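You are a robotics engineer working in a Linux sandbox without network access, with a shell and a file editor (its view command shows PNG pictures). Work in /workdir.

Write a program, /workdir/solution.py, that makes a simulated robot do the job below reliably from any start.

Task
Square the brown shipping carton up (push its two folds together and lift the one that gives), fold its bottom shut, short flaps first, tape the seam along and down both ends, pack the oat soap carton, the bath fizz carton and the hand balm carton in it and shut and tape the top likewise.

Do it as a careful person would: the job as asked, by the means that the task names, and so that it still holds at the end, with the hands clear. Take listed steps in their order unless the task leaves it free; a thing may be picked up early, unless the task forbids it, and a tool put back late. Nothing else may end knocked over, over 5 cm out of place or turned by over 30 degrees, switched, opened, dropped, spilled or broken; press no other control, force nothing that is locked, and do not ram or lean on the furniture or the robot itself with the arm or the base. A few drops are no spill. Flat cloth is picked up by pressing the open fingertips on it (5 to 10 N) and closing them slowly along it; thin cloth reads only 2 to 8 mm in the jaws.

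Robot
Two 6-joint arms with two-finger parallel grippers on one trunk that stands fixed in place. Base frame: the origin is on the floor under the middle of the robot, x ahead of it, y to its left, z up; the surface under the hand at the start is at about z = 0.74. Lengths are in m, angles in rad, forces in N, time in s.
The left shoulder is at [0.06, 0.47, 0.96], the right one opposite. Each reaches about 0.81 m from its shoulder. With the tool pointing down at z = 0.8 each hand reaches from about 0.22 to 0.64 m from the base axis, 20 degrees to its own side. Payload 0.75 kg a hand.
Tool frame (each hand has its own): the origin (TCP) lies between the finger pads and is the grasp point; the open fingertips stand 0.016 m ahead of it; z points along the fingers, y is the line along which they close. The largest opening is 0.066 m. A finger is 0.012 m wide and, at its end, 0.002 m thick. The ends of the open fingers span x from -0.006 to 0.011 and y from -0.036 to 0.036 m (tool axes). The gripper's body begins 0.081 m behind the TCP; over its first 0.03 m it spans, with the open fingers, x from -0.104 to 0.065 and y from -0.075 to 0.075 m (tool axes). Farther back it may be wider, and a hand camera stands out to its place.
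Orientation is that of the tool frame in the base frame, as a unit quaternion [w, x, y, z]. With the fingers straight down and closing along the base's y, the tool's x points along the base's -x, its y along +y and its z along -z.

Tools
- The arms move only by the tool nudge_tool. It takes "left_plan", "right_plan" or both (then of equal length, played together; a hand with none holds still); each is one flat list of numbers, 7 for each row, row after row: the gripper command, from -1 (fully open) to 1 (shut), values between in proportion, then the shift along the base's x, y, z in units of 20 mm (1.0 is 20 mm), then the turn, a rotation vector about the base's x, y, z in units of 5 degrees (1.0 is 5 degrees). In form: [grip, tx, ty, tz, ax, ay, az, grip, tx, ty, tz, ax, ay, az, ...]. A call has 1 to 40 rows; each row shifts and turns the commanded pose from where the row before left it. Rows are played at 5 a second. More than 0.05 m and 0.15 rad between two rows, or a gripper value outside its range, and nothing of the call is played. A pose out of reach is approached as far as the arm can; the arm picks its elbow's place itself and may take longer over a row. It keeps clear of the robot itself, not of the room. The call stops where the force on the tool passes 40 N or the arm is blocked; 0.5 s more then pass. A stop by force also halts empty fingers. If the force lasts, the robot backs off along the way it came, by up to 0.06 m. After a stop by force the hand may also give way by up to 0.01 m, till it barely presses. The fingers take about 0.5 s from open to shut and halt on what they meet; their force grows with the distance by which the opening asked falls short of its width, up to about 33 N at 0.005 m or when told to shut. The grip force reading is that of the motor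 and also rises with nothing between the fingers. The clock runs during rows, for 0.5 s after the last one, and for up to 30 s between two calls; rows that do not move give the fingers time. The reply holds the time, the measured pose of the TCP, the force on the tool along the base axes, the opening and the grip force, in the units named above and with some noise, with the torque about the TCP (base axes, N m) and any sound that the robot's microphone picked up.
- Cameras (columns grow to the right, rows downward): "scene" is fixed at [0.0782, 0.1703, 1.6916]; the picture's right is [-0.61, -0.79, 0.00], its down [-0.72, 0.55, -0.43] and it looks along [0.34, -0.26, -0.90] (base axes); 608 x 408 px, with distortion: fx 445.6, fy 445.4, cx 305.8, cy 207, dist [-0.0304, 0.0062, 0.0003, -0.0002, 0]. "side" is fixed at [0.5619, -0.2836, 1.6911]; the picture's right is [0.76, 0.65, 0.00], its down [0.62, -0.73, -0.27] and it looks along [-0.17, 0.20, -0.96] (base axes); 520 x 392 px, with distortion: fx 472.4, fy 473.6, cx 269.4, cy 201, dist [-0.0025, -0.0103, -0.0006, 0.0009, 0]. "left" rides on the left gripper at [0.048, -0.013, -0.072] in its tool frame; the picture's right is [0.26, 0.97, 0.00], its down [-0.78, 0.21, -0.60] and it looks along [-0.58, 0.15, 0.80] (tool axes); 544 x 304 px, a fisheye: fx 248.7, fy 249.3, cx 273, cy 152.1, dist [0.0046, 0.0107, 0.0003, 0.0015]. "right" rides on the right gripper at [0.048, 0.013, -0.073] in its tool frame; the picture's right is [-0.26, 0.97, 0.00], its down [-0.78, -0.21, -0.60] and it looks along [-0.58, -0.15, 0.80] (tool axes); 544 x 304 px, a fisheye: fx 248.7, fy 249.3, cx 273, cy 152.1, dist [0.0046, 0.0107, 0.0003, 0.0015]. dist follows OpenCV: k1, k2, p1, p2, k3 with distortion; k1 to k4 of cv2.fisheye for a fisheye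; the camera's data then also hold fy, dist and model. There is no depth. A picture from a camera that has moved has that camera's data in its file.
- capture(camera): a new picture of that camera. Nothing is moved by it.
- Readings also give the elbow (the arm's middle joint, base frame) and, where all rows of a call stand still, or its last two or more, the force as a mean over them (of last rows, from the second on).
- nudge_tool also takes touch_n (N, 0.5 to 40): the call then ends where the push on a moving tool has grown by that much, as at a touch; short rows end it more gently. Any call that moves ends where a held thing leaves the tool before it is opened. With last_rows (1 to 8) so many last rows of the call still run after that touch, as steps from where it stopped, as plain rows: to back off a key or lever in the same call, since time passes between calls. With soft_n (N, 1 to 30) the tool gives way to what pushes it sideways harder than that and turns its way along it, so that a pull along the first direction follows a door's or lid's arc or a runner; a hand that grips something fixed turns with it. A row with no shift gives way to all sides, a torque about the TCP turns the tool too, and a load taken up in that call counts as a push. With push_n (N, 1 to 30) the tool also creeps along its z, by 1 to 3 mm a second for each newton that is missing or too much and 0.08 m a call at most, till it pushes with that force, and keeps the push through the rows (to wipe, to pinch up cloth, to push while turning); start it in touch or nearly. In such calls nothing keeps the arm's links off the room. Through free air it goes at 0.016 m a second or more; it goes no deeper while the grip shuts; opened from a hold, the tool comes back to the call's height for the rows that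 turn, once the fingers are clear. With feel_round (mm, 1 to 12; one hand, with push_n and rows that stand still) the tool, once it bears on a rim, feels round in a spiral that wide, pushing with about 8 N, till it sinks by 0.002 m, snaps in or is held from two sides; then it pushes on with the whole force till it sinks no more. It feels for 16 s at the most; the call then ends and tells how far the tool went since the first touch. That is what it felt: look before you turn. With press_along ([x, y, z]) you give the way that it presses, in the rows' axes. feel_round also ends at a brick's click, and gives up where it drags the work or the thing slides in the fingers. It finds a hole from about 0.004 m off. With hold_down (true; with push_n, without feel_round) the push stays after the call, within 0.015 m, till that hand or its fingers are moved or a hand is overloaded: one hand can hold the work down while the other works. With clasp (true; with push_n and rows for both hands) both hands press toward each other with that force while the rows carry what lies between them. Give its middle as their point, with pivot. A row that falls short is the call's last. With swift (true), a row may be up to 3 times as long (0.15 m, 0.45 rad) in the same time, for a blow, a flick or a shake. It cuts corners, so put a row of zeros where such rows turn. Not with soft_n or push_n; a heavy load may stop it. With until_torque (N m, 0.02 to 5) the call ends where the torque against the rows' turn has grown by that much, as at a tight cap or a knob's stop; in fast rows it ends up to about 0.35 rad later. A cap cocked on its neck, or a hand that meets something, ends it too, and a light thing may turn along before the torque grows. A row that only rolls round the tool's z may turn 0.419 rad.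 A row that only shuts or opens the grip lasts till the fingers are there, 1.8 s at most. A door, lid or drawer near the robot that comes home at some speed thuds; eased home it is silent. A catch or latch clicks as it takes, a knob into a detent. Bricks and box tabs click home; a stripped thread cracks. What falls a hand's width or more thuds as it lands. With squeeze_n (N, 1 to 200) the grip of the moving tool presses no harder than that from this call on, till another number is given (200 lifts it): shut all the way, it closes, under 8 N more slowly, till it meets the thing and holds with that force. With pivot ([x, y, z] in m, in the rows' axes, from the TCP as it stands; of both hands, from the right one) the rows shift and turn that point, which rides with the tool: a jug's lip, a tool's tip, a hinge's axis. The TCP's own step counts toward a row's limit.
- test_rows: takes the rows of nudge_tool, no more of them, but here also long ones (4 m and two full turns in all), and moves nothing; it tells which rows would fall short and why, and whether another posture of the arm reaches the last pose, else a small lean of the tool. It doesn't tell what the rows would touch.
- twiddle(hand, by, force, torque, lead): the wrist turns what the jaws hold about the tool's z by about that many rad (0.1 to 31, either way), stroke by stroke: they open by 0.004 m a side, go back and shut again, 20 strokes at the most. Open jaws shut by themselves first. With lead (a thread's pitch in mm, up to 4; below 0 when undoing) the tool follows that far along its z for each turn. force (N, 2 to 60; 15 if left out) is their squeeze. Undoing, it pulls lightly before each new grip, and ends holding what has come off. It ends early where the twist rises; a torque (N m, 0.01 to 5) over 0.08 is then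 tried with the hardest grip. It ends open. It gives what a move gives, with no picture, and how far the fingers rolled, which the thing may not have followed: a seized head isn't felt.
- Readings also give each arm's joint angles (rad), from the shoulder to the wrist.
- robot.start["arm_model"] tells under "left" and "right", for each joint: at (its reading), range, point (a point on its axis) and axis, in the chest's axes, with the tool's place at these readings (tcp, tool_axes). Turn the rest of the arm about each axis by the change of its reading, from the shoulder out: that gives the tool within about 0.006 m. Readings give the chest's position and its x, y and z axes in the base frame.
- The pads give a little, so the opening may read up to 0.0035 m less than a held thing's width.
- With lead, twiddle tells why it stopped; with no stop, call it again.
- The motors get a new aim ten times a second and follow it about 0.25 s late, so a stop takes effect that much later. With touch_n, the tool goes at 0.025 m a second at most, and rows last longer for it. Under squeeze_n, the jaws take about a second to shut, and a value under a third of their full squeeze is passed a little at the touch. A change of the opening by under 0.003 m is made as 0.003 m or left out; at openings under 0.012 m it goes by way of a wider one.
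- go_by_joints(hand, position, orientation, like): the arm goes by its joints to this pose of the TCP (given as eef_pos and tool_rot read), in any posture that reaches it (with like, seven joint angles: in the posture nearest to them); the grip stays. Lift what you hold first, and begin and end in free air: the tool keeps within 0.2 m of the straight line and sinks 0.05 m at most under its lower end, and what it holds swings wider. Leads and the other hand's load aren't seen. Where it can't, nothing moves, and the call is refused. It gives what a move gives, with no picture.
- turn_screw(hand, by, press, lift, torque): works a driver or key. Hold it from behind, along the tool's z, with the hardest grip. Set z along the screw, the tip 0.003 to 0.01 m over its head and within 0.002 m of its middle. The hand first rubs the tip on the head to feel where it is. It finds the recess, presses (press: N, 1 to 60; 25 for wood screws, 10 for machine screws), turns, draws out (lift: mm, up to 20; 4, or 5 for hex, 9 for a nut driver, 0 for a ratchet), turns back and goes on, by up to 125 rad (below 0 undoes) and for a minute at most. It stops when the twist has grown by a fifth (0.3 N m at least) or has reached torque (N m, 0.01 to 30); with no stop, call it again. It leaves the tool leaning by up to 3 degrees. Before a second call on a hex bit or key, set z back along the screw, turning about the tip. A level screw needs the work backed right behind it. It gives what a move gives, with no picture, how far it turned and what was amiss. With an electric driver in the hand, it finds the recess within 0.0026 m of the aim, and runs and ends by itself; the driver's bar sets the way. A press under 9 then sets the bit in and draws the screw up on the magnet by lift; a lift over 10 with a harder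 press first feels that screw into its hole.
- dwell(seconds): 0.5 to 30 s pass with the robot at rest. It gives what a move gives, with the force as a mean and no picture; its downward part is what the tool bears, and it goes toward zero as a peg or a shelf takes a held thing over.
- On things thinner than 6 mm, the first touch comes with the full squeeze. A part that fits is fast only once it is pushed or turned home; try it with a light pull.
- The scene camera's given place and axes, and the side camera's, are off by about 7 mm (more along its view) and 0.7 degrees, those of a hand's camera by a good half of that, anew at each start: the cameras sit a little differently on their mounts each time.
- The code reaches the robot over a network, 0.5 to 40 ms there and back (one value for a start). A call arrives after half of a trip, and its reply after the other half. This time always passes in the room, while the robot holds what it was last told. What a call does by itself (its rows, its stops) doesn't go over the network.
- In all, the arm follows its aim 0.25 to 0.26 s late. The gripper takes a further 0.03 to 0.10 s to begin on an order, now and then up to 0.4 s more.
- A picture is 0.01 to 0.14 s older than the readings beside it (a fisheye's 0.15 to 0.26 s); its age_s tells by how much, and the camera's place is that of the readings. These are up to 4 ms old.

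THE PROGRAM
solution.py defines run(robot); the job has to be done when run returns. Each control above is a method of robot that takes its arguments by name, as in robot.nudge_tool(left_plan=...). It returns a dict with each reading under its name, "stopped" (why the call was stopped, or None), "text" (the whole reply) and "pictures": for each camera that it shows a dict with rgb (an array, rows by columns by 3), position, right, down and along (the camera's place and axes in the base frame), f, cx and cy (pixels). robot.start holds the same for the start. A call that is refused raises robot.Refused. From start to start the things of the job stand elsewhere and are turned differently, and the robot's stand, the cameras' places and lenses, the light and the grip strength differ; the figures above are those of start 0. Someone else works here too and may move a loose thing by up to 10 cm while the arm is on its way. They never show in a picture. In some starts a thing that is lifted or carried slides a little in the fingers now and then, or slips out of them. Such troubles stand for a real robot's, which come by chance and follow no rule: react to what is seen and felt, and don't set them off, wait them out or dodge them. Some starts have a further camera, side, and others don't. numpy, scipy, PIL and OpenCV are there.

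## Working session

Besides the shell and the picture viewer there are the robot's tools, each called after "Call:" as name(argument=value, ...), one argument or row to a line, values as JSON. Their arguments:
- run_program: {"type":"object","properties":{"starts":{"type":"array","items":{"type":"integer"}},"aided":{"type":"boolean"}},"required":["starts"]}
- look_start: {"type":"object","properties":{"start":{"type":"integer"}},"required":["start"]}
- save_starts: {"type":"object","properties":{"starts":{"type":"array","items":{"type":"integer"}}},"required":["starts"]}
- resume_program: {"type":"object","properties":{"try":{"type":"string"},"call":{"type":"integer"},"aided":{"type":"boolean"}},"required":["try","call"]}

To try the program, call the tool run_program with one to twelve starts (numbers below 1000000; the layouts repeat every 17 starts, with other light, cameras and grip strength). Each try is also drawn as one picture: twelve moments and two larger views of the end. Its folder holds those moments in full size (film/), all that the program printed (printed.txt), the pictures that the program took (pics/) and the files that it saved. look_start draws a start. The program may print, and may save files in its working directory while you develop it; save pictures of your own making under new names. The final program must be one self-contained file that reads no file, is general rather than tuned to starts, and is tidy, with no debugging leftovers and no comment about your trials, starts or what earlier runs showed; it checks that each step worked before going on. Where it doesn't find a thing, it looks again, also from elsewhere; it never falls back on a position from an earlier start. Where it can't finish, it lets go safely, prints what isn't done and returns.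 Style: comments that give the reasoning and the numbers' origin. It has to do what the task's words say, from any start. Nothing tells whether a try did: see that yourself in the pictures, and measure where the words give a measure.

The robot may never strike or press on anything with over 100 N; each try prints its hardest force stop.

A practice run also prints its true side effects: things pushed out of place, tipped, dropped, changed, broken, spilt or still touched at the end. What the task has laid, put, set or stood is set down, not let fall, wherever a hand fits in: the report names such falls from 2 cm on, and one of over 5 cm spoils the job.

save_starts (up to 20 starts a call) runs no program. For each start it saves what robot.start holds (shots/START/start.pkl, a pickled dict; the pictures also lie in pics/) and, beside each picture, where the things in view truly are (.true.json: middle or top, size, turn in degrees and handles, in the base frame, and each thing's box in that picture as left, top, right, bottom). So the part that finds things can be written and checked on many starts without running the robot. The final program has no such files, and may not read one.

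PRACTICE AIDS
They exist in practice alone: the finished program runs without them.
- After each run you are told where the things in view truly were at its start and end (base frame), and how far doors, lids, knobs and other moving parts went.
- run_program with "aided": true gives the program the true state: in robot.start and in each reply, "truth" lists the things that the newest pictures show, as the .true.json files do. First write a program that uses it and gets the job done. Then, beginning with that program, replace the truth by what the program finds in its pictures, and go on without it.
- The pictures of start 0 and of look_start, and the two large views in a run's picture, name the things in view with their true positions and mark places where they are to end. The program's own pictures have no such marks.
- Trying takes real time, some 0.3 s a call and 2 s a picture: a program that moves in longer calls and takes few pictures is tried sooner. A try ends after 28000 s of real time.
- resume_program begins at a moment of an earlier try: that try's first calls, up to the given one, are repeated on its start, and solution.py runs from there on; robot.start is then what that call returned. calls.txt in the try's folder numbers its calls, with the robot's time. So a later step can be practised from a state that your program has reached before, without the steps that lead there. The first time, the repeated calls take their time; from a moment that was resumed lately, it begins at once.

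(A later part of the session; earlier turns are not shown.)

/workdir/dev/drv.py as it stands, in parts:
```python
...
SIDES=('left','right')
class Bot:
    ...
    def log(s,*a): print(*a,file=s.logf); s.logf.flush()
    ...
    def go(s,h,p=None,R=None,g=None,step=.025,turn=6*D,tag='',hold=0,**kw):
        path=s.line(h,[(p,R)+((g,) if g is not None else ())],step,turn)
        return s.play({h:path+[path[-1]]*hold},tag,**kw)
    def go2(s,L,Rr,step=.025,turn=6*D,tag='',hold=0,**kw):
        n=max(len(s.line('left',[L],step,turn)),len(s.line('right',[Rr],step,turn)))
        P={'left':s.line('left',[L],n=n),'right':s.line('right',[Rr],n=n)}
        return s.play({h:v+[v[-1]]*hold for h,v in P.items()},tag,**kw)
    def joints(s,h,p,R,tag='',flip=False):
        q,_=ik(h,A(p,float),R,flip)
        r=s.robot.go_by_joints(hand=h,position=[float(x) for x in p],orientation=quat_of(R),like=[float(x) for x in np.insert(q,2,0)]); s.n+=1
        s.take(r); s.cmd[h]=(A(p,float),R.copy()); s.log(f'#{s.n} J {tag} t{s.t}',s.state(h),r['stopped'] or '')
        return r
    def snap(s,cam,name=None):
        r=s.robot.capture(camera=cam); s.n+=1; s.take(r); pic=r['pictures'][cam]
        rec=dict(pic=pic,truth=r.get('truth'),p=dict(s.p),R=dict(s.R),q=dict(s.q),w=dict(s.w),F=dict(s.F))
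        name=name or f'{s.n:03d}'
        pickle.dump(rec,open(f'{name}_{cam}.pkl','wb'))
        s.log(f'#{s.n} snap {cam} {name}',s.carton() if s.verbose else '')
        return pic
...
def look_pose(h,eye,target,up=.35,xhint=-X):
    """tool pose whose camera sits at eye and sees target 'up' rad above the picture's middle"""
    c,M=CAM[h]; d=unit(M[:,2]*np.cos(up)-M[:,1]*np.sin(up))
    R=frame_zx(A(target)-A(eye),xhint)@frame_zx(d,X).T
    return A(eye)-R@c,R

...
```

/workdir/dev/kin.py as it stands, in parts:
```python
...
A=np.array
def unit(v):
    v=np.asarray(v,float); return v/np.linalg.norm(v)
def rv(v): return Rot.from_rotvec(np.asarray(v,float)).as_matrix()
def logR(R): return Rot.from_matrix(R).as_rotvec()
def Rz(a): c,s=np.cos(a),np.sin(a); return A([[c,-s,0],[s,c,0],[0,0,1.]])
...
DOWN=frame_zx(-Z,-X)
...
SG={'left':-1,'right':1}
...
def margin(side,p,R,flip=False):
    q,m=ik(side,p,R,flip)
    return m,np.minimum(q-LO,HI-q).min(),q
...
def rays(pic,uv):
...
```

```bash
cd /workdir; cat runs/004*/log.txt | cut -c1-230; python3 mont.py last 'b_*,c_*,d2*,e10*,e40*,e95*,g*' 3 1
```

```text
#1  t3.6 l p[0.3026 0.2986 1.0525] err[ 2.6 -1.4  2.5] rot[-0.2 -0.1 -0. ] F[ 2.  -0.9  0.2] w0.066 g0.0 | r p[ 0.301  -0.45    1.0554] err[1.  0.  5.4] rot[ 0.6  0.5 -0.1] F[1.8 0.2 2.2] w0.066 g0.0 
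#2 snap side a C [0.401, -0.083, 0.742] yaw-76.0 tilt0 leB:0 frB:0 leW:2 leT:0 baB:0 frT:0 baW:178 riB:-0 riW:2 baT:0 riT:-0
(np.float64(0.1459321591833398), np.float64(0.510262820953793), array([ 0.8833,  0.7114,  1.6135,  0.3005,  0.5185, -0.6825])) (np.float64(0.1597452710216022), np.float64(0.4584933012200808), array([-0.0438,  0.7632,  1.6822,  0.7
#3  t7.9 l p[0.3648 0.056  0.8362] err[-3.4  7.6  1.2] rot[ 0.2  1.4 -0.1] F[-1.9  1.3  0.5] w0.059 g0.0 | r p[ 0.4685 -0.3723  0.8342] err[-3.9 -2.8  1.9] rot[0.1 1.8 0.4] F[-3.   0.1  0.2] w0.059 g0.1 
#4  t9.8 l p[0.3677 0.051  0.7761] err[-0.5  2.6  6.1] rot[-0.5  0.9 -0.3] F[ 0.7 -0.5  1.3] w0.059 g0.0 | r p[ 0.4698 -0.3715  0.7781] err[-2.6 -2.  10.8] rot[ 0.2  2.2 -0.3] F[-8.4 -1.  17.5] w0.059 g0.1 
#5  t11.4 l p[0.3678 0.0508 0.7634] err[-0.4  2.4 18.4] rot[-0.6  1.  -0.3] F[-1.6  1.7  3.9] w0.059 g0.3 stopped in row 6 (left hand): the force on the tool changed by as much as was asked; the comman
#6  t12.6 r p[ 0.4711 -0.3712  0.7782] err[-1.3 -1.7 35.9] rot[ 0.1  2.3 -1.1] F[-0.8 -0.3  3.9] w0.059 g0.0 stopped in row 3 (right hand): the force on the tool changed by as much as was asked; the comma
#7 snap left b C [0.401, -0.083, 0.742] yaw-76.0 tilt0 leB:0 frB:0 leW:2 leT:0 baB:0 frT:0 baW:178 riB:-0 riW:2 baT:0 riT:-0
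#8 snap right b C [0.401, -0.083, 0.742] yaw-76.0 tilt0 leB:0 frB:0 leW:2 leT:0 baB:0 frT:0 baW:178 riB:-0 riW:2 baT:0 riT:-0
#9  t14.6 l p[0.3722 0.0343 0.7671] err[-0.1  2.3  2.6] rot[-0.4 -0.   0.1] F[-1.8  2.9  1. ] w0.059 g0.1 | r p[ 0.466  -0.3509  0.7745] err[-0.9 -3.7 -4.7] rot[-0.2  0.7  0.4] F[ 3.2 -0.9 -0.1] w0.059 g0.0 
#10 snap scene c C [0.401, -0.083, 0.742] yaw-76.0 tilt0 leB:0 frB:0 leW:2 leT:0 baB:0 frT:0 baW:178 riB:-0 riW:2 baT:0 riT:-0
#11 snap right c C [0.401, -0.083, 0.742] yaw-76.0 tilt0 leB:0 frB:0 leW:2 leT:0 baB:0 frT:0 baW:178 riB:-0 riW:2 baT:0 riT:-0
#12  t15.6 l p[0.3724 0.0341 0.7672] err[0.1 2.1 2.7] rot[-0.4 -0.1  0.1] F[-1.2  1.9  0.3] w0.059 g0.0 | r p[ 0.4649 -0.3458  0.774 ] err[-0.8 -3.5 -5.2] rot[0.1 0.3 0.4] F[ 3.3 -0.9 -0.5] w0.059 g0.1 
#13 snap scene d0 C [0.401, -0.083, 0.742] yaw-76.0 tilt0 leB:0 frB:0 leW:2 leT:0 baB:0 frT:0 baW:178 riB:-0 riW:2 baT:0 riT:-0
#14  t16.6 l p[0.3725 0.0339 0.7672] err[0.2 1.9 2.7] rot[-0.4 -0.1 -0.1] F[-1.7  1.8  1.3] w0.059 g0.0 | r p[ 0.4638 -0.3423  0.7744] err[-0.7 -4.8 -4.8] rot[-0.   0.3  0.4] F[ 4.  -1.3 -0.2] w0.059 g0.0 
#15 snap scene d1 C [0.401, -0.083, 0.742] yaw-76.0 tilt0 leB:0 frB:0 leW:2 leT:0 baB:0 frT:0 baW:178 riB:-0 riW:2 baT:0 riT:-0
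#16  t17.5 l p[0.3725 0.0338 0.7676] err[0.2 1.8 3.1] rot[-0.3 -0.2  0. ] F[-1.1  2.5  0.1] w0.059 g0.0 | r p[ 0.4634 -0.3377  0.7744] err[ 0.2 -5.1 -4.8] rot[0.1 0.3 0.1] F[ 2.5 -0.9 -0.3] w0.059 g0.0 
#17 snap scene d2 C [0.398, -0.08, 0.742] yaw-75.0 tilt0 leB:0 frB:0 leW:2 leT:0 baB:0 frT:0 baW:178 riB:-0 riW:2 baT:0 riT:-0
#18  t18.5 r p[ 0.4623 -0.3344  0.7838] err[-0.9 -1.9 -6.3] rot[0.  0.4 0.4] F[ 2.3 -0.1 -1.5] w0.059 g0.1 
#19 snap scene e5 C [0.398, -0.079, 0.742] yaw-75.0 tilt0 leB:0 frB:0 leW:2 leT:0 baB:0 frT:0 baW:178 riB:-0 riW:2 baT:0 riT:-0
#20  t19.4 r p[ 0.4628 -0.3337  0.7952] err[-0.1 -2.4 -6.8] rot[-0.   0.4  0.2] F[ 2.2  0.1 -1.1] w0.059 g0.0 
#21 snap scene e10 C [0.398, -0.079, 0.742] yaw-75.0 tilt0 leB:0 frB:0 leW:2 leT:0 baB:0 frT:0 baW:178 riB:-0 riW:2 baT:0 riT:-0
#22  t20.6 r p[ 0.4624 -0.3281  0.8184] err[ 0.8 -2.1 -6.7] rot[-0.   0.4  0.2] F[ 1.7 -0.5 -0.5] w0.059 g0.1 
#23 snap scene e20 C [0.398, -0.079, 0.742] yaw-75.0 tilt0 leB:0 frB:0 leW:2 leT:0 baB:0 frT:0 baW:178 riB:-0 riW:2 baT:0 riT:-0
#24  t22.4 r p[ 0.4574 -0.306   0.8596] err[ 1.3 -2.  -6.7] rot[-0.1  0.4  0.3] F[ 2.5 -0.2 -2.3] w0.059 g0.0 
#25 snap scene e40 C [0.398, -0.079, 0.742] yaw-75.0 tilt0 leB:0 frB:0 leW:2 leT:0 baB:0 frT:0 baW:178 riB:-0 riW:2 baT:0 riT:-0
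#26  t24.1 r p[ 0.4462 -0.2728  0.8867] err[ -1.3  -3.3 -10.1] rot[-0.5  0.9  0.4] F[-0.3  0.2 -2.2] w0.059 g0.0 
#27 snap scene e60 C [0.398, -0.079, 0.742] yaw-75.0 tilt0 leB:0 frB:0 leW:2 leT:0 baB:0 frT:0 baW:178 riB:-0 riW:2 baT:0 riT:-0
#28  t25.9 r p[ 0.4342 -0.2305  0.9027] err[ -2.6  -3.9 -10.4] rot[-0.7  1.4  0.7] F[-0.1 -0.4 -1. ] w0.059 g0.1 
#29 snap scene e80 C [0.398, -0.079, 0.742] yaw-75.0 tilt0 leB:0 frB:0 leW:2 leT:0 baB:0 frT:0 baW:178 riB:-0 riW:2 baT:0 riT:-0
#30  t27.4 r p[ 0.4265 -0.1959  0.9072] err[-1.7 -3.9 -7.5] rot[-0.8  0.8  0.7] F[-0.2 -1.3 -0.9] w0.059 g0.1 
#31 snap scene e95 C [0.398, -0.079, 0.742] yaw-75.0 tilt0 leB:0 frB:0 leW:2 leT:0 baB:0 frT:0 baW:178 riB:-0 riW:2 baT:0 riT:-0
#32  t30.6 r p[ 0.4521 -0.2867  0.9077] err[ 0.2  0.3 -4.6] rot[-0.1  0.5  0.4] F[-0.1  0.8 -0.8] w0.059 g0.0 
#33 snap scene f C [0.398, -0.079, 0.742] yaw-75.0 tilt0 leB:0 frB:0 leW:2 leT:0 baB:0 frT:0 baW:178 riB:-0 riW:2 baT:0 riT:-0
#34 snap scene g C [0.398, -0.079, 0.742] yaw-75.0 tilt0 leB:0 frB:0 leW:2 leT:0 baB:0 frT:0 baW:178 riB:-0 riW:2 baT:0 riT:-0
```

View /workdir/v/m.png

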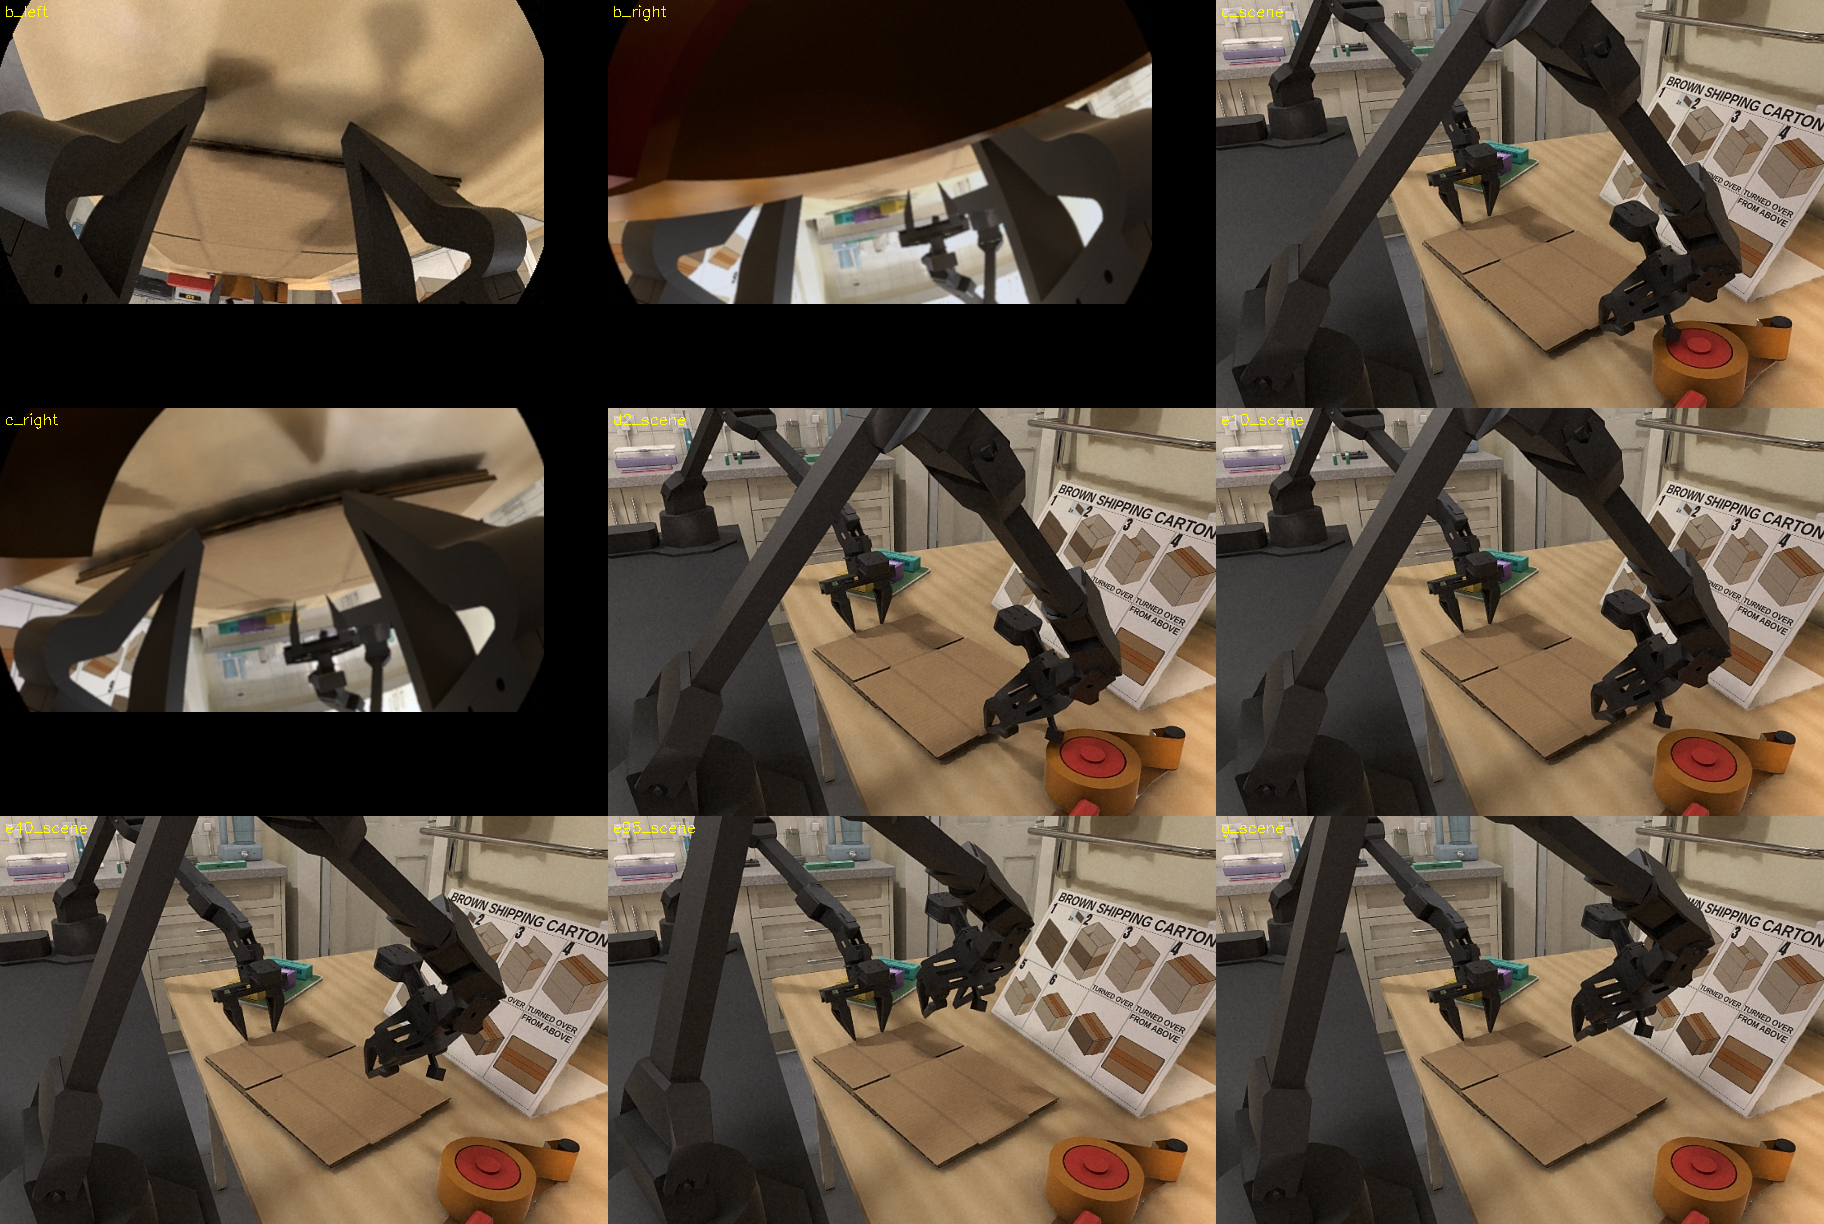

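```bash
cd /workdir
cat > solution.py <<'EOF'
import sys; sys.path.insert(0,'/workdir/dev')
from drv import *
def run(robot):
    b=Bot(robot); b.verbose=False
    rng=np.random.default_rng(1)
    b.go2(([.3,.5,1.05],DOWN),([.3,-.5,1.05],DOWN))
    b.snap('side','a'); b.snap('scene','a')
    for h in SIDES:
        n=0; sg=-SG[h]
        while n<30:
            eye=A([rng.uniform(.22,.45),rng.uniform(-.15,.35) if h=='left' else rng.uniform(-.55,.05),rng.uniform(.95,1.2)])
            t=A([rng.uniform(.45,.65),rng.uniform(-.25,.05),.78])
            p,R=look_pose(h,eye,t,rng.uniform(.1,.35),Rz(rng.uniform(-1.3,1.3))@-X-Z*.5)
            m,j,q=margin(h,p,R)
            if m<.02 or j<.15 or p[0]>.5 or p[2]<.9 or abs(q[4])<.25 or abs(q[3])>1.7: continue
            try: b.joints(h,p,R)
            except robot.Refused as e: b.log('refused',e); continue
            b.go(h,hold=2); b.snap(h,f'k{n:02d}'); n+=1
            if n%6==0: b.snap('scene',f'g{h}{n}')
        b.joints(h,[.3,.5*sg,1.05],DOWN)
EOF
```

```text
(no output)
```

Call:
run_program(
  starts=[8],
  aided=true,
)

```text
start 8: the program ran to its end; ended at 195 s after 195 calls; force stops 0; side effects: none; picture: runs/005_start8/film.png
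truly, at the start (base frame, m): brown shipping carton middle [0.401, -0.083, 0.742], turned -76.0 degrees; oat soap carton middle [0.41, 0.243, 0.764], turned -52.0 degrees; brown shipping carton inside top [0.358, -0.094, 0.818], turned -76.0 degrees; bath fizz carton middle [0.484, 0.281, 0.768], turned -52.0 degrees; hand balm carton middle [0.545, 0.334, 0.765], turned -52.0 degrees; green work board middle [0.48, 0.284, 0.744], turned -52.0 degrees; brown shipping carton left bottom flap middle [0.31, -0.069, 0.748], turned to 0.0 degrees (shut 90.0, open 0.0); brown shipping carton front bottom flap middle [0.315, -0.104, 0.742], turned to 0.0 degrees (shut 90.0, open 0.0); brown shipping carton left wall middle [0.392, -0.049, 0.748], turned to 2.0 degrees (shut 90.0, open 0.0); brown shipping carton left top flap middle [0.475, -0.028, 0.748], turned to 0.0 degrees (shut 90.0, open 0.0); brown shipping carton back bottom flap middle [0.351, -0.25, 0.751], turned to 0.0 degrees (shut 90.0, open 0.0); brown shipping carton front top flap middle [0.487, -0.062, 0.742], turned to 0.0 degrees (shut 90.0, open 0.0); brown shipping carton back wall middle [0.437, -0.228, 0.751], turned to 178.0 degrees (shut 90.0, open 0.0); brown shipping carton right bottom flap middle [0.363, -0.283, 0.744], turned to -0.0 degrees (shut 90.0, open 0.0); brown shipping carton right wall middle [0.446, -0.263, 0.744], turned to 2.0 degrees (shut 90.0, open 0.0); brown shipping carton back top flap middle [0.523, -0.207, 0.751], turned to 0.0 degrees (shut 90.0, open 0.0)
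truly, at the end (base frame, m): brown shipping carton middle [0.401, -0.083, 0.742], turned -76.0 degrees; oat soap carton middle [0.41, 0.243, 0.764], turned -52.0 degrees; brown shipping carton inside top [0.358, -0.094, 0.818], turned -76.0 degrees; bath fizz carton middle [0.484, 0.281, 0.768], turned -52.0 degrees; hand balm carton middle [0.545, 0.334, 0.765], turned -52.0 degrees; red tape gun middle [0.464, -0.5, 0.769], turned 25.0 degrees; brown shipping carton right bottom flap middle [0.363, -0.283, 0.744], turned to -0.0 degrees (shut 90.0, open 0.0); brown shipping carton back bottom flap middle [0.351, -0.25, 0.751], turned to 0.0 degrees (shut 90.0, open 0.0); brown shipping carton right wall middle [0.446, -0.263, 0.744], turned to 2.0 degrees (shut 90.0, open 0.0); green work board middle [0.48, 0.284, 0.744], turned -52.0 degrees; brown shipping carton back wall middle [0.437, -0.228, 0.751], turned to 178.0 degrees (shut 90.0, open 0.0)
truly, parts that move: brown shipping carton left bottom flap turns from 90 (shut) to 0 (open) degrees: 0 at the start, 0 to 0 on the way, 0 at the end; brown shipping carton front bottom flap turns from 90 (shut) to 0 (open) degrees: 0 at the start, 0 to 0 on the way, 0 at the end; brown shipping carton left wall turns from 90 (shut) to 0 (open) degrees: 2 at the start, 2 to 2 on the way, 2 at the end; brown shipping carton left top flap turns from 90 (shut) to 0 (open) degrees: 0 at the start, 0 to 0 on the way, 0 at the end; brown shipping carton back bottom flap turns from 90 (shut) to 0 (open) degrees: 0 at the start, 0 to 0 on the way, 0 at the end; brown shipping carton front top flap turns from 90 (shut) to 0 (open) degrees: 0 at the start, 0 to 0 on the way, 0 at the end; brown shipping carton back wall turns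 from 90 (shut) to 0 (open) degrees: 178 at the start, 178 to 178 on the way, 178 at the end; brown shipping carton right bottom flap turns from 90 (shut) to 0 (open) degrees: -0 at the start, -0 to -0 on the way, -0 at the end
```

```bash
cd /workdir; python3 mont.py last 'k0[0-5]_left,k0[0-5]_right' 4 0.8; grep -c refused runs/005*/log.txt
```

```text
0
```

View /workdir/v/m.png

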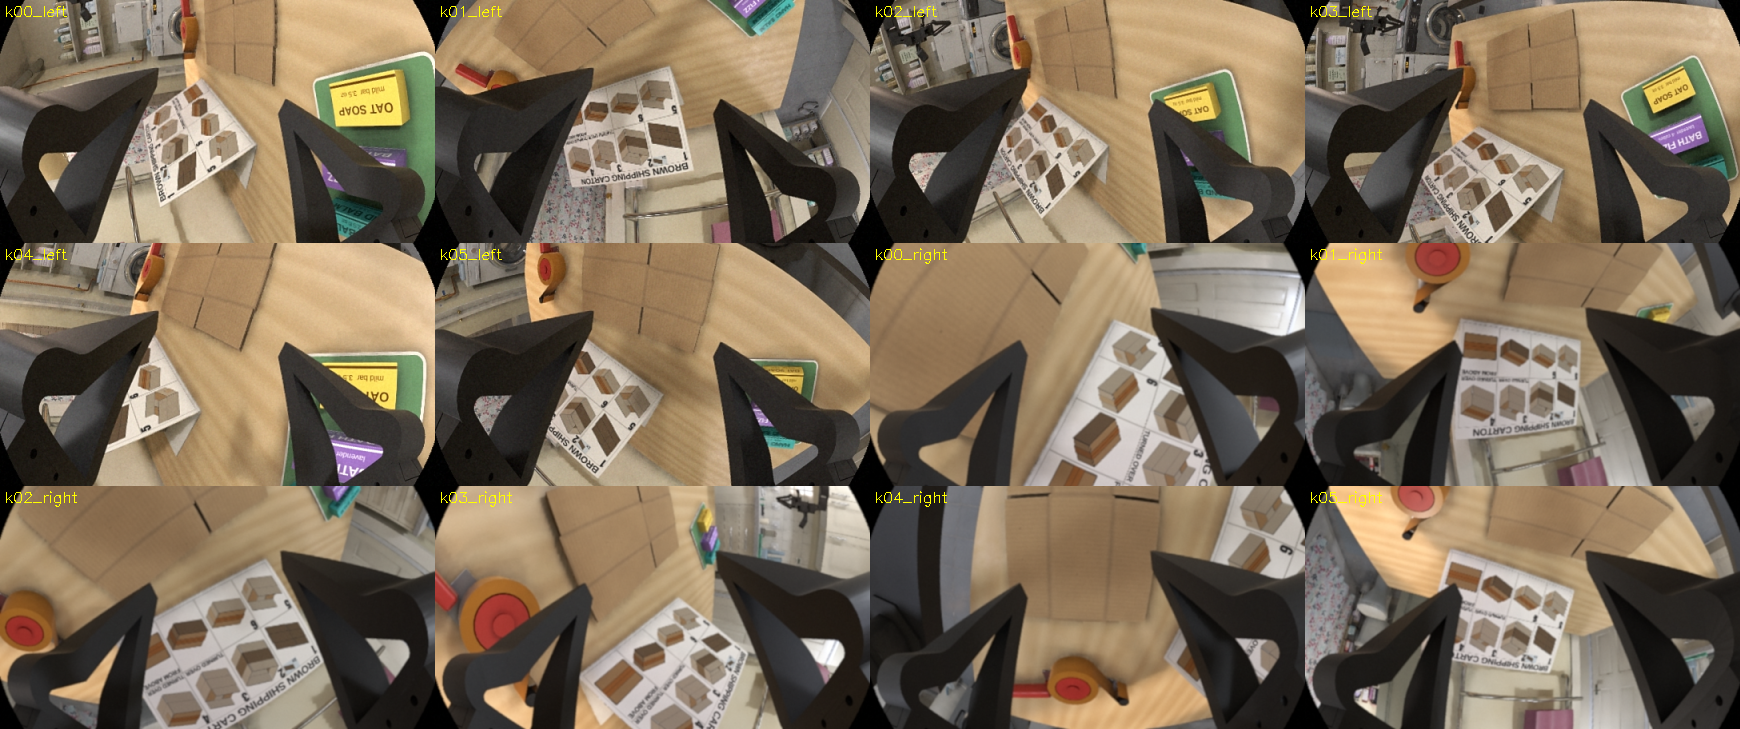

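```bash
cd /workdir; cat > dev/sfm.py <<'EOF'
import sys,glob,pickle,cv2,os,time
from kin import *
import scipy.sparse as sp, scipy.sparse.linalg as spl
np.set_printoptions(precision=3,suppress=True,linewidth=170)
def camR(p): 
    M=np.column_stack([p['right'],p['down'],p['along']]); u,_,v=np.linalg.svd(M); return u@v
def load(d,pat):
    recs=[]
    for f in sorted(glob.glob(f'{d}/{pat}.pkl')):
        r=pickle.load(open(f,'rb')); r['cam']=f[:-4].split('_')[-1]; r['name']=os.path.basename(f)[:-4]; recs.append(r)
    return recs
def masks(recs):
    M={}
    for c in ('left','right'):
        st=np.array([r['pic']['rgb'].max(-1) for r in recs if r['cam']==c])
        if len(st)==0: continue
        m=(np.percentile(st,85,axis=0)>95).astype(np.uint8)
        M[c]=cv2.erode(m,np.ones((9,9),np.uint8))
    return M
def feats(recs):
    M=masks(recs); sift=cv2.SIFT_create(contrastThreshold=.015,enable_precise_upscale=True)
    for r in recs:
        g=cv2.cvtColor(r['pic']['rgb'],cv2.COLOR_RGB2GRAY)
        k,d=sift.detectAndCompute(g,M.get(r['cam']))
        r['uv']=A([p.pt for p in k]); d=np.sqrt(d/d.sum(1,keepdims=True)); r['d']=d
        r['Rc']=camR(r['pic']); r['c']=r['pic']['position'].copy(); r['b']=rays(r['pic'],r['uv'])@r['Rc']
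def match(recs,i,j,gate,ratio=.8):
    a,b=recs[i],recs[j]; S=a['d']@b['d'].T
    da,db=a['b']@a['Rc'].T,b['b']@b['Rc'].T; t=unit(b['c']-a['c'])
    na=np.cross(t,da); na/=np.linalg.norm(na,axis=1,keepdims=True)
    ok=(np.abs(na@db.T)<gate)&(np.cross(na,t)@db.T>0)&((da@t)[:,None]>(db@t)[None]-gate)
    S=np.where(ok,S,0); Dm=np.sqrt(np.maximum(2-2*S,0))
    o=np.argpartition(Dm,1,axis=1)[:,:2]; r=np.arange(len(o)); d1,d2=Dm[r,o[:,0]],Dm[r,o[:,1]]
    g=(d1<ratio*d2)&(d1<.42)&(Dm.argmin(0)[o[:,0]]==r)
    return r[g],o[g,0]
def ransac(a,b,ia,ib):
    if len(ia)<12: return ia[:0],ib[:0]
    p,q=a['b'][ia],b['b'][ib]
    E,m=cv2.findEssentialMat(p[:,:2]/p[:,2:],q[:,:2]/q[:,2:],np.eye(3),cv2.RANSAC,.999,.006)
    if m is None or m.sum()<10: return ia[:0],ib[:0]
    m=m.ravel()>0; return ia[m],ib[m]
def tracks(pairs):
    par={}
    def f(x):
        while par.setdefault(x,x)!=x: par[x]=par[par[x]]; x=par[x]
        return x
    for (i,j),(ia,ib) in pairs.items():
        for a,b in zip(ia,ib): par[f((i,a))]=f((j,b))
    T={}
    for x in par: T.setdefault(f(x),[]).append(x)
    out=[]
    for t in T.values():
        ids=[i for i,_ in t]; t=[x for x in t if ids.count(x[0])==1]
        if len(t)>=3: out.append(t)
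    return out
def skew(v):
    S=np.zeros(v.shape[:-1]+(3,3)); S[...,0,1]=-v[...,2];S[...,0,2]=v[...,1];S[...,1,0]=v[...,2];S[...,1,2]=-v[...,0];S[...,2,0]=-v[...,1];S[...,2,1]=v[...,0]; return S
def ba(recs,T,its=25,sp_=.01,sr=4*D,scale=.004):
    ci=A([i for t in T for i,_ in t]); pi=A([k for k,t in enumerate(T) for _ in t]); B=A([recs[i]['b'][a] for t in T for i,a in t])
    Rc=A([r['Rc'] for r in recs]); C=A([r['c'] for r in recs]); R0=A([camR(r['pic']) for r in recs]); C0=A([r['pic']['position'] for r in recs])
    n=len(recs); m=len(T)
    d=np.einsum('nij,nj->ni',Rc[ci],B); Pm=np.eye(3)-d[:,:,None]*d[:,None]
    H=np.zeros((m,3,3)); g=np.zeros((m,3)); np.add.at(H,pi,Pm); np.add.at(g,pi,np.einsum('nij,nj->ni',Pm,C[ci]))
    far=np.zeros((m,3)); far[pi]=C[ci]+d*1.0
    P=np.linalg.solve(H+1e-3*np.eye(3),(g+1e-3*far)[...,None])[...,0]
    for it in range(its):
        v=P[pi]-C[ci]; L=np.linalg.norm(v,axis=1); u=v/L[:,None]; d=np.einsum('nij,nj->ni',Rc[ci],B)
        e=u-d; en=np.linalg.norm(e,axis=1); sc=max(scale,.05*.7**it); w=1/np.sqrt(1+(en/sc)**2)/.003
        Jp=(np.eye(3)-u[:,:,None]*u[:,None])/L[:,None,None]*w[:,None,None]; Jc=np.concatenate([-Jp,skew(d)*w[:,None,None]],2)
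        k=len(ci); rows=np.arange(3*k).reshape(k,3,1)
        Mc=sp.csr_matrix((Jc.ravel(),(np.broadcast_to(rows,Jc.shape).ravel(),np.broadcast_to(ci[:,None,None]*6+np.arange(6),Jc.shape).ravel())),shape=(3*k,6*n))
        Mp=sp.csr_matrix((Jp.ravel(),(np.broadcast_to(rows,Jp.shape).ravel(),np.broadcast_to(pi[:,None,None]*3+np.arange(3),Jp.shape).ravel())),shape=(3*k,3*m))
        r=(e*w[:,None]).ravel()
        V=np.zeros((m,3,3)); np.add.at(V,pi,Jp.transpose(0,2,1)@Jp); Lm=np.zeros(m); Lm[pi]=L
        Vi=sp.block_diag(list(np.linalg.inv(V+(30/Lm**2)[:,None,None]*np.eye(3)))).tocsr()
        W=Mc.T@Mp; pw=np.tile([1/sp_]*3+[1/sr]*3,n)**2
        pe=np.hstack([C-C0,Rot.from_matrix(Rc@R0.transpose(0,2,1)).as_rotvec()]).ravel()
        S=(Mc.T@Mc-W@Vi@W.T).toarray()+np.diag(pw); gp=Mp.T@r
        dc=-np.linalg.solve(S,Mc.T@r+pw*pe-W@(Vi@gp)); dp=-Vi@(gp+W.T@dc)
        dc=dc.reshape(n,6); C+=dc[:,:3]; Rc=rv(dc[:,3:])@Rc; P+=dp.reshape(m,3)
    cov=np.linalg.inv(S)
    for i,r in enumerate(recs): r['c']=C[i]; r['Rc']=Rc[i]; r['nobs']=((ci==i)&(en<.008)).sum(); r['sd']=np.sqrt(np.diag(cov)[6*i:6*i+6])
    print('ba',m,len(ci),np.median(en),(en<.008).mean())
    return P,(ci,pi,B,en)
if __name__=='__main__':
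    d=sys.argv[1]; recs=load(d,'k*'); feats(recs); print([len(r['uv']) for r in recs])
    n=len(recs); pairs={}
    for i in range(n):
        for j in range(i): pairs[i,j]=ransac(recs[i],recs[j],*match(recs,i,j,.2,.75))
    T=tracks(pairs); ba(recs,T)
    for gate in (.02,.008):
        pairs={(i,j):match(recs,i,j,gate,.7) for i in range(n) for j in range(i)}
        pairs={k:v for k,v in pairs.items() if len(v[0])>5}
        T=tracks(pairs); P,obs=ba(recs,T)
    for r in recs:
        R0=camR(r['pic'])
        print(r['name'],r['nobs'],np.round((r['c']-r['pic']['position'])*1e3),np.round(logR(r['Rc']@R0.T)/D,1),np.round(r['q'][r['cam']],2))
    pickle.dump((recs,P,obs),open(d+'/ba.pk','wb'))
EOF
cd dev; time python3 sfm.py ../runs/005_start8
```

```text
[844, 519, 945, 683, 814, 736, 901, 746, 546, 274, 673, 908, 935, 499, 576, 650, 896, 983, 843, 1208, 1006, 463, 805, 615, 699, 741, 1048, 650, 668, 682, 1088, 587, 639, 591, 968, 528, 673, 627, 835, 346, 581, 757, 988, 591, 984, 591, 674, 948, 906, 660, 791, 671, 972, 673, 899, 984, 914, 610, 1087, 1089]
ba 2001 14637 0.0014605317444133434 0.8358270137323222
ba 1972 13542 0.0014275597267898608 0.8424161866784817
ba 2055 14440 0.0013583383243437942 0.8891274238227147
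k00_left 239 [-9. -3. -3.] [ 1.6 -0.3 -4.4] [ 0.06  0.18  2.21  1.42  1.21 -0.94]
k00_right 119 [-1.  3. -3.] [-2.9  2.  -0. ] [ 0.12  0.39  1.92  1.36  1.07 -0.58]
k01_left 235 [ 5. -3.  4.] [ 3.6 -1.4 -0.1] [ 1.01  0.37  0.84 -0.19  1.68  0.41]
k01_right 192 [ 4. -5.  5.] [-2.   0.3 -1.2] [-0.2  -0.24  1.92  0.49  1.33 -1.07]
k02_left 246 [-5.  1. -1.] [ 3.   0.3 -3.8] [ 0.11 -0.31  2.27  1.02  1.21 -0.45]
k02_right 222 [4. 3. 3.] [-1.2 -0.9 -0.8] [0.54 0.02 1.8  0.35 0.91 0.33]
k03_left 218 [ 2. -2. -4.] [ 3.3 -0.1 -2.6] [0.22 0.34 1.25 0.97 1.71 0.04]
k03_right 197 [ 4. -1.  1.] [-3.5  2.1 -0.6] [-0.33  0.4   1.56  0.85  1.82 -0.74]
k04_left 119 [-7. -3. -5.] [ 2.1 -0.3 -4.5] [ 0.21  0.3   1.92  1.25  1.18 -0.26]
k04_right 37 [ 4.  2. -4.] [-2.3 -1.  -0.8] [0.52 0.4  1.24 0.24 1.49 1.51]
k05_left 134 [ 2. -4. -2.] [ 3.7 -1.7 -2.2] [0.9  0.04 1.54 0.35 1.06 0.98]
k05_right 301 [ 3. -2.  7.] [-0.4 -1.6 -0.6] [ 0.45 -0.57  2.2   0.03  1.06 -0.36]
k06_left 259 [ 4.  1. -3.] [ 3.9 -0.2 -1.6] [ 0.35  0.33  1.05  0.6   1.57 -0.44]
k06_right 103 [ 9. -1.  1.] [-3.1  1.8 -1.4] [-0.31  0.08  1.62  0.82  1.62 -0.06]
k07_left 131 [-2. -2. -4.] [ 3.8 -0.6 -3.5] [ 0.5  -0.14  1.98  0.72  0.85  0.5 ]
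k07_right 231 [1. 3. 3.] [-0.  -1.8 -0.4] [ 0.74 -0.13  1.89 -0.    1.08  0.04]
k08_left 278 [ 2. -3.  3.] [ 3.7 -2.1 -2.3] [ 1.03  0.19  1.79 -0.46  0.63  0.26]
k08_right 338 [-1.  6.  1.] [ 0.1 -2.5 -0.5] [ 1.12  0.66  0.75 -0.36  1.86  1.41]
k09_left 229 [-2. -2. -2.] [ 3.3 -0.8 -3.4] [ 0.46 -0.13  1.96  0.93  1.13  0.03]
k09_right 489 [1. 6. 0.] [ 0.9 -1.5  1.7] [ 0.77  0.2   1.96 -0.8   0.75  0.63]
k10_left 321 [ 4. -1. -1.] [ 3.9 -1.3 -1.7] [0.73 0.16 1.32 0.32 1.25 0.23]
k10_right 60 [ 3.  4. -2.] [-1.5 -0.8 -0.4] [0.57 0.49 1.41 0.25 1.   0.65]
k11_left 220 [ -2. -10.  -1.] [ 3.2 -3.  -1.8] [ 1.2   0.37  1.66 -0.8   0.35  2.54]
k11_right 146 [ 2. -3.  3.] [-1.5 -0.3 -0.7] [ 0.09 -0.06  1.96  0.43  1.08 -1.28]
k12_left 180 [ 2.  1. -4.] [ 3.9  0.  -2.5] [0.38 0.22 1.38 0.51 1.36 0.12]
k12_right 240 [-1.  8.  4.] [ 0.2 -0.9  0.2] [ 0.87  0.34  1.53 -0.3   0.65  1.61]
k13_left 259 [ 0. -4. -1.] [ 3.5 -2.2 -2.7] [ 1.08  0.14  1.87 -0.2   0.55  0.64]
k13_right 206 [4. 1. 1.] [-1.6 -1.5 -0.9] [ 0.4  -0.04  1.74  0.19  1.34 -0.04]
k14_left 162 [-8. -8. -6.] [ 2.2 -1.3 -4.4] [ 0.58  0.43  1.76  1.49  0.63 -0.38]
k14_right 187 [-2.  8.  3.] [ 0.2 -1.5 -0.6] [ 1.09  0.6   0.98 -0.22  1.28  1.62]
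k15_left 268 [-8. -5. -2.] [ 1.9 -1.3 -4.5] [ 0.64 -0.13  2.36  1.46  0.52 -1.  ]
k15_right 157 [-0.  2.  2.] [-1.3 -0.5 -0.8] [ 0.57 -0.03  1.97  0.65  0.9  -0.23]
k16_left 126 [-2. -6. -7.] [ 3.3 -0.9 -3.3] [0.4  0.42 1.36 1.08 1.22 0.51]
k16_right 145 [-1. -6.  4.] [-2.2  3.6  0.5] [-0.74 -0.1   2.51  1.08  1.53 -1.1 ]
k17_left 329 [-1.  3. -0.] [ 3.7  0.3 -2.7] [ 0.2  -0.31  1.97  0.71  1.38 -0.4 ]
k17_right 151 [ 4.  1. -1.] [-2.2 -0.  -0.9] [0.25 0.01 1.97 0.74 0.86 0.14]
k18_left 146 [-11.  -4.  -0.] [ 0.9 -0.5 -4.9] [ 0.18  0.05  2.53  1.65  0.98 -1.04]
k18_right 225 [-0.  5.  2.] [ 0.4 -1.6  0.4] [ 0.76  0.05  1.98 -0.14  0.75  0.11]
k19_left 250 [-0.  1. -3.] [ 3.4 -0.1 -3.1] [ 0.38  0.15  1.59  0.67  1.39 -0.14]
k19_right 89 [ 5.  2. -1.] [-2.  -0.9 -1.2] [0.49 0.03 1.54 0.29 1.34 1.28]
k20_left 156 [-9. -7. -2.] [ 1.9 -1.2 -4.8] [ 0.78  0.27  1.97  1.42  0.41 -0.21]
k20_right 212 [-1.  7.  1.] [ 1.  -1.5  1. ] [ 0.83  0.18  1.84 -0.45  0.73  0.16]
k21_left 299 [ 1.  1. -2.] [ 3.8 -0.2 -2.7] [ 0.35  0.01  1.65  0.68  1.24 -0.54]
k21_right 145 [ 2. -1. -1.] [-2.6  1.7 -0.6] [-0.15  0.23  1.94  1.06  1.07 -0.67]
k22_left 280 [3. 3. 3.] [ 4.2 -0.8 -2.1] [ 0.66 -0.58  2.25  0.11  0.8  -0.57]
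k22_right 151 [4. 2. 1.] [-1.4 -1.8 -1.3] [ 0.62 -0.    1.47  0.15  1.56  0.84]
k23_left 159 [ 1.  0. -0.] [ 3.6 -0.8 -3. ] [ 0.72 -0.09  1.88  0.39  1.01  0.43]
k23_right 296 [-5. 10.  2.] [ 1.3 -2.1  0.2] [ 1.21  0.78  0.76 -0.55  1.47  0.75]
k24_left 209 [-3. -1. -2.] [ 2.7 -1.2 -4. ] [ 0.71 -0.09  2.12  0.82  0.74 -0.71]
k24_right 172 [-3.  8. -1.] [ 0.8 -2.1  0.2] [ 0.95  0.72  0.92 -0.35  1.32  0.09]
k25_left 186 [ 4. -5. -2.] [ 4.4 -1.4 -1.3] [0.83 0.16 1.3  0.06 1.08 1.42]
k25_right 173 [ 3.  0. -0.] [-3.7  2.1 -0.4] [-0.27  0.49  1.5   0.94  1.84 -0.65]
k26_left 267 [ 2. -7.  5.] [ 3.2 -2.3 -1. ] [ 1.26  0.79  0.94 -0.74  1.4   0.47]
k26_right 210 [ 5. -4.  3.] [-2.1 -0.7 -1.4] [ 0.17 -0.48  2.03  0.44  1.48 -0.08]
k27_left 216 [-5. -2. -3.] [ 2.4 -0.9 -4.3] [ 0.6   0.18  1.94  0.98  0.82 -0.89]
k27_right 363 [-5.  9.  1.] [ 1.5 -2.2  0.8] [ 1.17  0.71  0.96 -0.61  1.43  0.48]
k28_left 220 [ 5. -3.  2.] [ 3.5 -1.7 -0.7] [ 0.95  0.4   0.88  0.09  1.44 -0.18]
k28_right 206 [-0. -4.  6.] [-2.4  1.5 -0.6] [ 0.   -0.41  2.56  1.11  0.92 -0.65]
k29_left 320 [-2.  2. -0.] [ 3.6 -0.1 -2.8] [ 0.25 -0.39  2.05  0.81  1.36 -0.49]
k29_right 415 [-1.  8.  2.] [ 1.2 -1.9  0.7] [ 1.05  0.24  1.6  -0.55  1.09  0.72]
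real	0m47.271s
user	1m25.545s
sys	0m0.839s
```

```bash
cd /workdir/dev; cat > fitm.py <<'EOF'
from sfm import *
from scipy.optimize import least_squares
recs,P,obs=pickle.load(open(sys.argv[1]+'/ba.pk','rb'))
def grav(h,q):
    p,R,e,w,R1,R2,R3,R4=fk(h,q,True); s=SG[h]
    ax=[s*Z,R1[:,1],R1[:,1],s*R2[:,2],R3[:,1],s*R[:,2]]; pt=[SH[h],SH[h],e,e,w,w]
    ms=[(.8,SH[h]+R1@A([.02,0,.21]),1),(.32,e+R2[:,2]*.106,2),(.41,e+R2[:,2]*.25,3),(.115,w+R4[:,2]*.047,4),(.7,w+R@A([-.012,0,.09]),5)]
    return A([sum(np.cross(c-pt[j],-9.81*m*Z)@ax[j] for m,c,k in ms if k>=j) for j in range(6)])
for r in recs:
    h=r['cam']; r['g']=grav(h,r['q'][h]); p,R=fk(h,r['q'][h])
    r['mc']=R.T@(r['pic']['position']-p); r['mR']=R.T@camR(r['pic'])
for h in ('left','right'):
    mc=A([r['mc'] for r in recs if r['cam']==h]); print(h,mc.mean(0)*1e3,mc.std(0)*1e3, Rot.from_matrix([r['mR'] for r in recs if r['cam']==h]).mean().as_rotvec())
def model(x,use):
    out=[]
    for r in recs:
        h=r['cam']; y=x[7:31] if h=='left' else x[31:]
        dq=y[:6]*use[0]+y[12:18]*r['g']*use[2]+y[18:24]*np.tanh(r['g']/.03)*use[3]
        p,R=fk(h,r['q'][h]+dq*D); c=p+R@(r['mc']+y[6:9]*1e-3*use[1]); Rc=R@rv(y[9:12]*D*use[1])@r['mR']
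        G=rv(x[3:6]*D); o=A([.4,0,1]); c=G@(c-o)*(1+x[6]*.01)+o+x[:3]*1e-3; Rc=G@Rc
        w=min(1,np.sqrt(r['nobs']/200))
        out+=[w*(r['c']-c)*1e3,w*logR(r['Rc']@Rc.T)/D*6]
    return np.concatenate(out+[x*.05])
for use in [(1,0,0,0),(1,1,0,0),(1,1,1,0),(1,1,0,1),(1,1,1,1)]:
    s=least_squares(model,np.zeros(55),args=(use,),loss='soft_l1',f_scale=2); e=s.fun[:-55].reshape(-1,6)
    print(use,'rms mm',np.sqrt((e[:,:3]**2).mean(0)),'deg',np.sqrt((e[:,3:]**2).mean(0))/6); print(' gauge',s.x[:7])
    for y in (s.x[7:31],s.x[31:]): print('  off',y[:6].round(2),'mount',y[6:12].round(2),'flex',y[12:18].round(2),'play',y[18:].round(2))
EOF
python3 fitm.py ../runs/005_start8
```

```text
left [ 49.287 -12.8   -74.22 ] [0.342 0.478 0.286] [-0.543 -0.419  1.264]
right [ 48.546  12.469 -72.944] [0.376 0.297 0.2  ] [-0.448 -0.584  1.761]
(1, 0, 0, 0) rms mm [1.346 1.208 1.208] deg [0.239 0.161 0.131]
 gauge [-1.618 -4.508  5.657 -0.169  0.412  0.015  0.328]
  off [ 0.58  1.14 -0.76 -3.64  1.46 -1.18] mount [-0.  0.  0. -0. -0. -0.] flex [-0. -0. -0. -0.  0.  0.] play [-0.  0. -0.  0.  0. -0.]
  off [ 1.18  0.97 -0.53 -2.18 -1.95  2.2 ] mount [0. 0. 0. 0. 0. 0.] flex [0. 0. 0. 0. 0. 0.] play [0. 0. 0. 0. 0. 0.]
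(1, 1, 0, 0) rms mm [0.627 0.721 0.84 ] deg [0.059 0.095 0.057]
 gauge [-1.784 -5.298  3.713 -0.191  0.972 -0.025  1.372]
  off [ 0.44  0.72 -0.63 -3.65  1.51  1.13] mount [-0.36  0.49  3.21 -0.29 -0.13  2.6 ] flex [ 0. -0.  0.  0. -0. -0.] play [-0. -0.  0.  0. -0.  0.]
  off [ 1.31  0.49 -0.5  -2.07 -1.51  5.13] mount [-1.72 -0.13  4.45  0.41 -0.59 -3.04] flex [0. 0. 0. 0. 0. 0.] play [0. 0. 0. 0. 0. 0.]
(1, 1, 1, 0) rms mm [0.631 0.681 0.778] deg [0.063 0.088 0.046]
 gauge [-1.457 -5.235  4.355 -0.181  0.867 -0.021  1.42 ]
  off [ 0.47  0.83 -0.26 -3.61  1.51 -1.15] mount [-0.95 -1.42  3.4  -0.26 -0.14  0.26] flex [-0.   -0.01 -0.09  0.1   0.16 -1.02] play [-0. -0. -0. -0.  0.  0.]
  off [ 1.33  0.49  0.12 -2.04 -1.48  4.78] mount [-1.94  0.24  4.73  0.37 -0.64 -2.66] flex [-0.    0.   -0.16  0.32  0.46  0.08] play [0. 0. 0. 0. 0. 0.]
(1, 1, 0, 1) rms mm [0.644 0.699 0.834] deg [0.063 0.09  0.05 ]
 gauge [-1.622 -5.174  4.104 -0.179  0.93  -0.02   1.385]
  off [ 0.46  0.37 -0.3  -3.64  1.5  -0.89] mount [-0.85 -1.18  3.35 -0.27 -0.13  0.53] flex [ 0.  0.  0. -0.  0.  0.] play [ 0.    0.37 -0.3   0.    0.01 -0.05]
  off [ 1.32  0.25 -0.24 -2.07 -1.52  5.04] mount [-1.75 -0.05  4.51  0.39 -0.62 -2.93] flex [-0. -0.  0. -0. -0. -0.] play [-0.    0.25 -0.24  0.06  0.05 -0.01]
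(1, 1, 1, 1) rms mm [0.63  0.68  0.773] deg [0.063 0.087 0.047]
 gauge [-1.439 -5.217  4.39  -0.182  0.862 -0.025  1.421]
  off [ 0.47  0.42 -0.1  -3.6   1.52 -1.15] mount [-0.95 -1.43  3.43 -0.26 -0.14  0.26] flex [-0.   -0.01 -0.11  0.17  0.28 -3.68] play [ 0.    0.42 -0.1  -0.02 -0.04  0.16]
  off [ 1.33  0.25  0.05 -2.04 -1.48  4.76] mount [-1.94  0.23  4.72  0.37 -0.63 -2.65] flex [-0.    0.   -0.15  0.3   0.54  0.76] play [ 0.    0.25  0.05  0.01 -0.03 -0.04]
```

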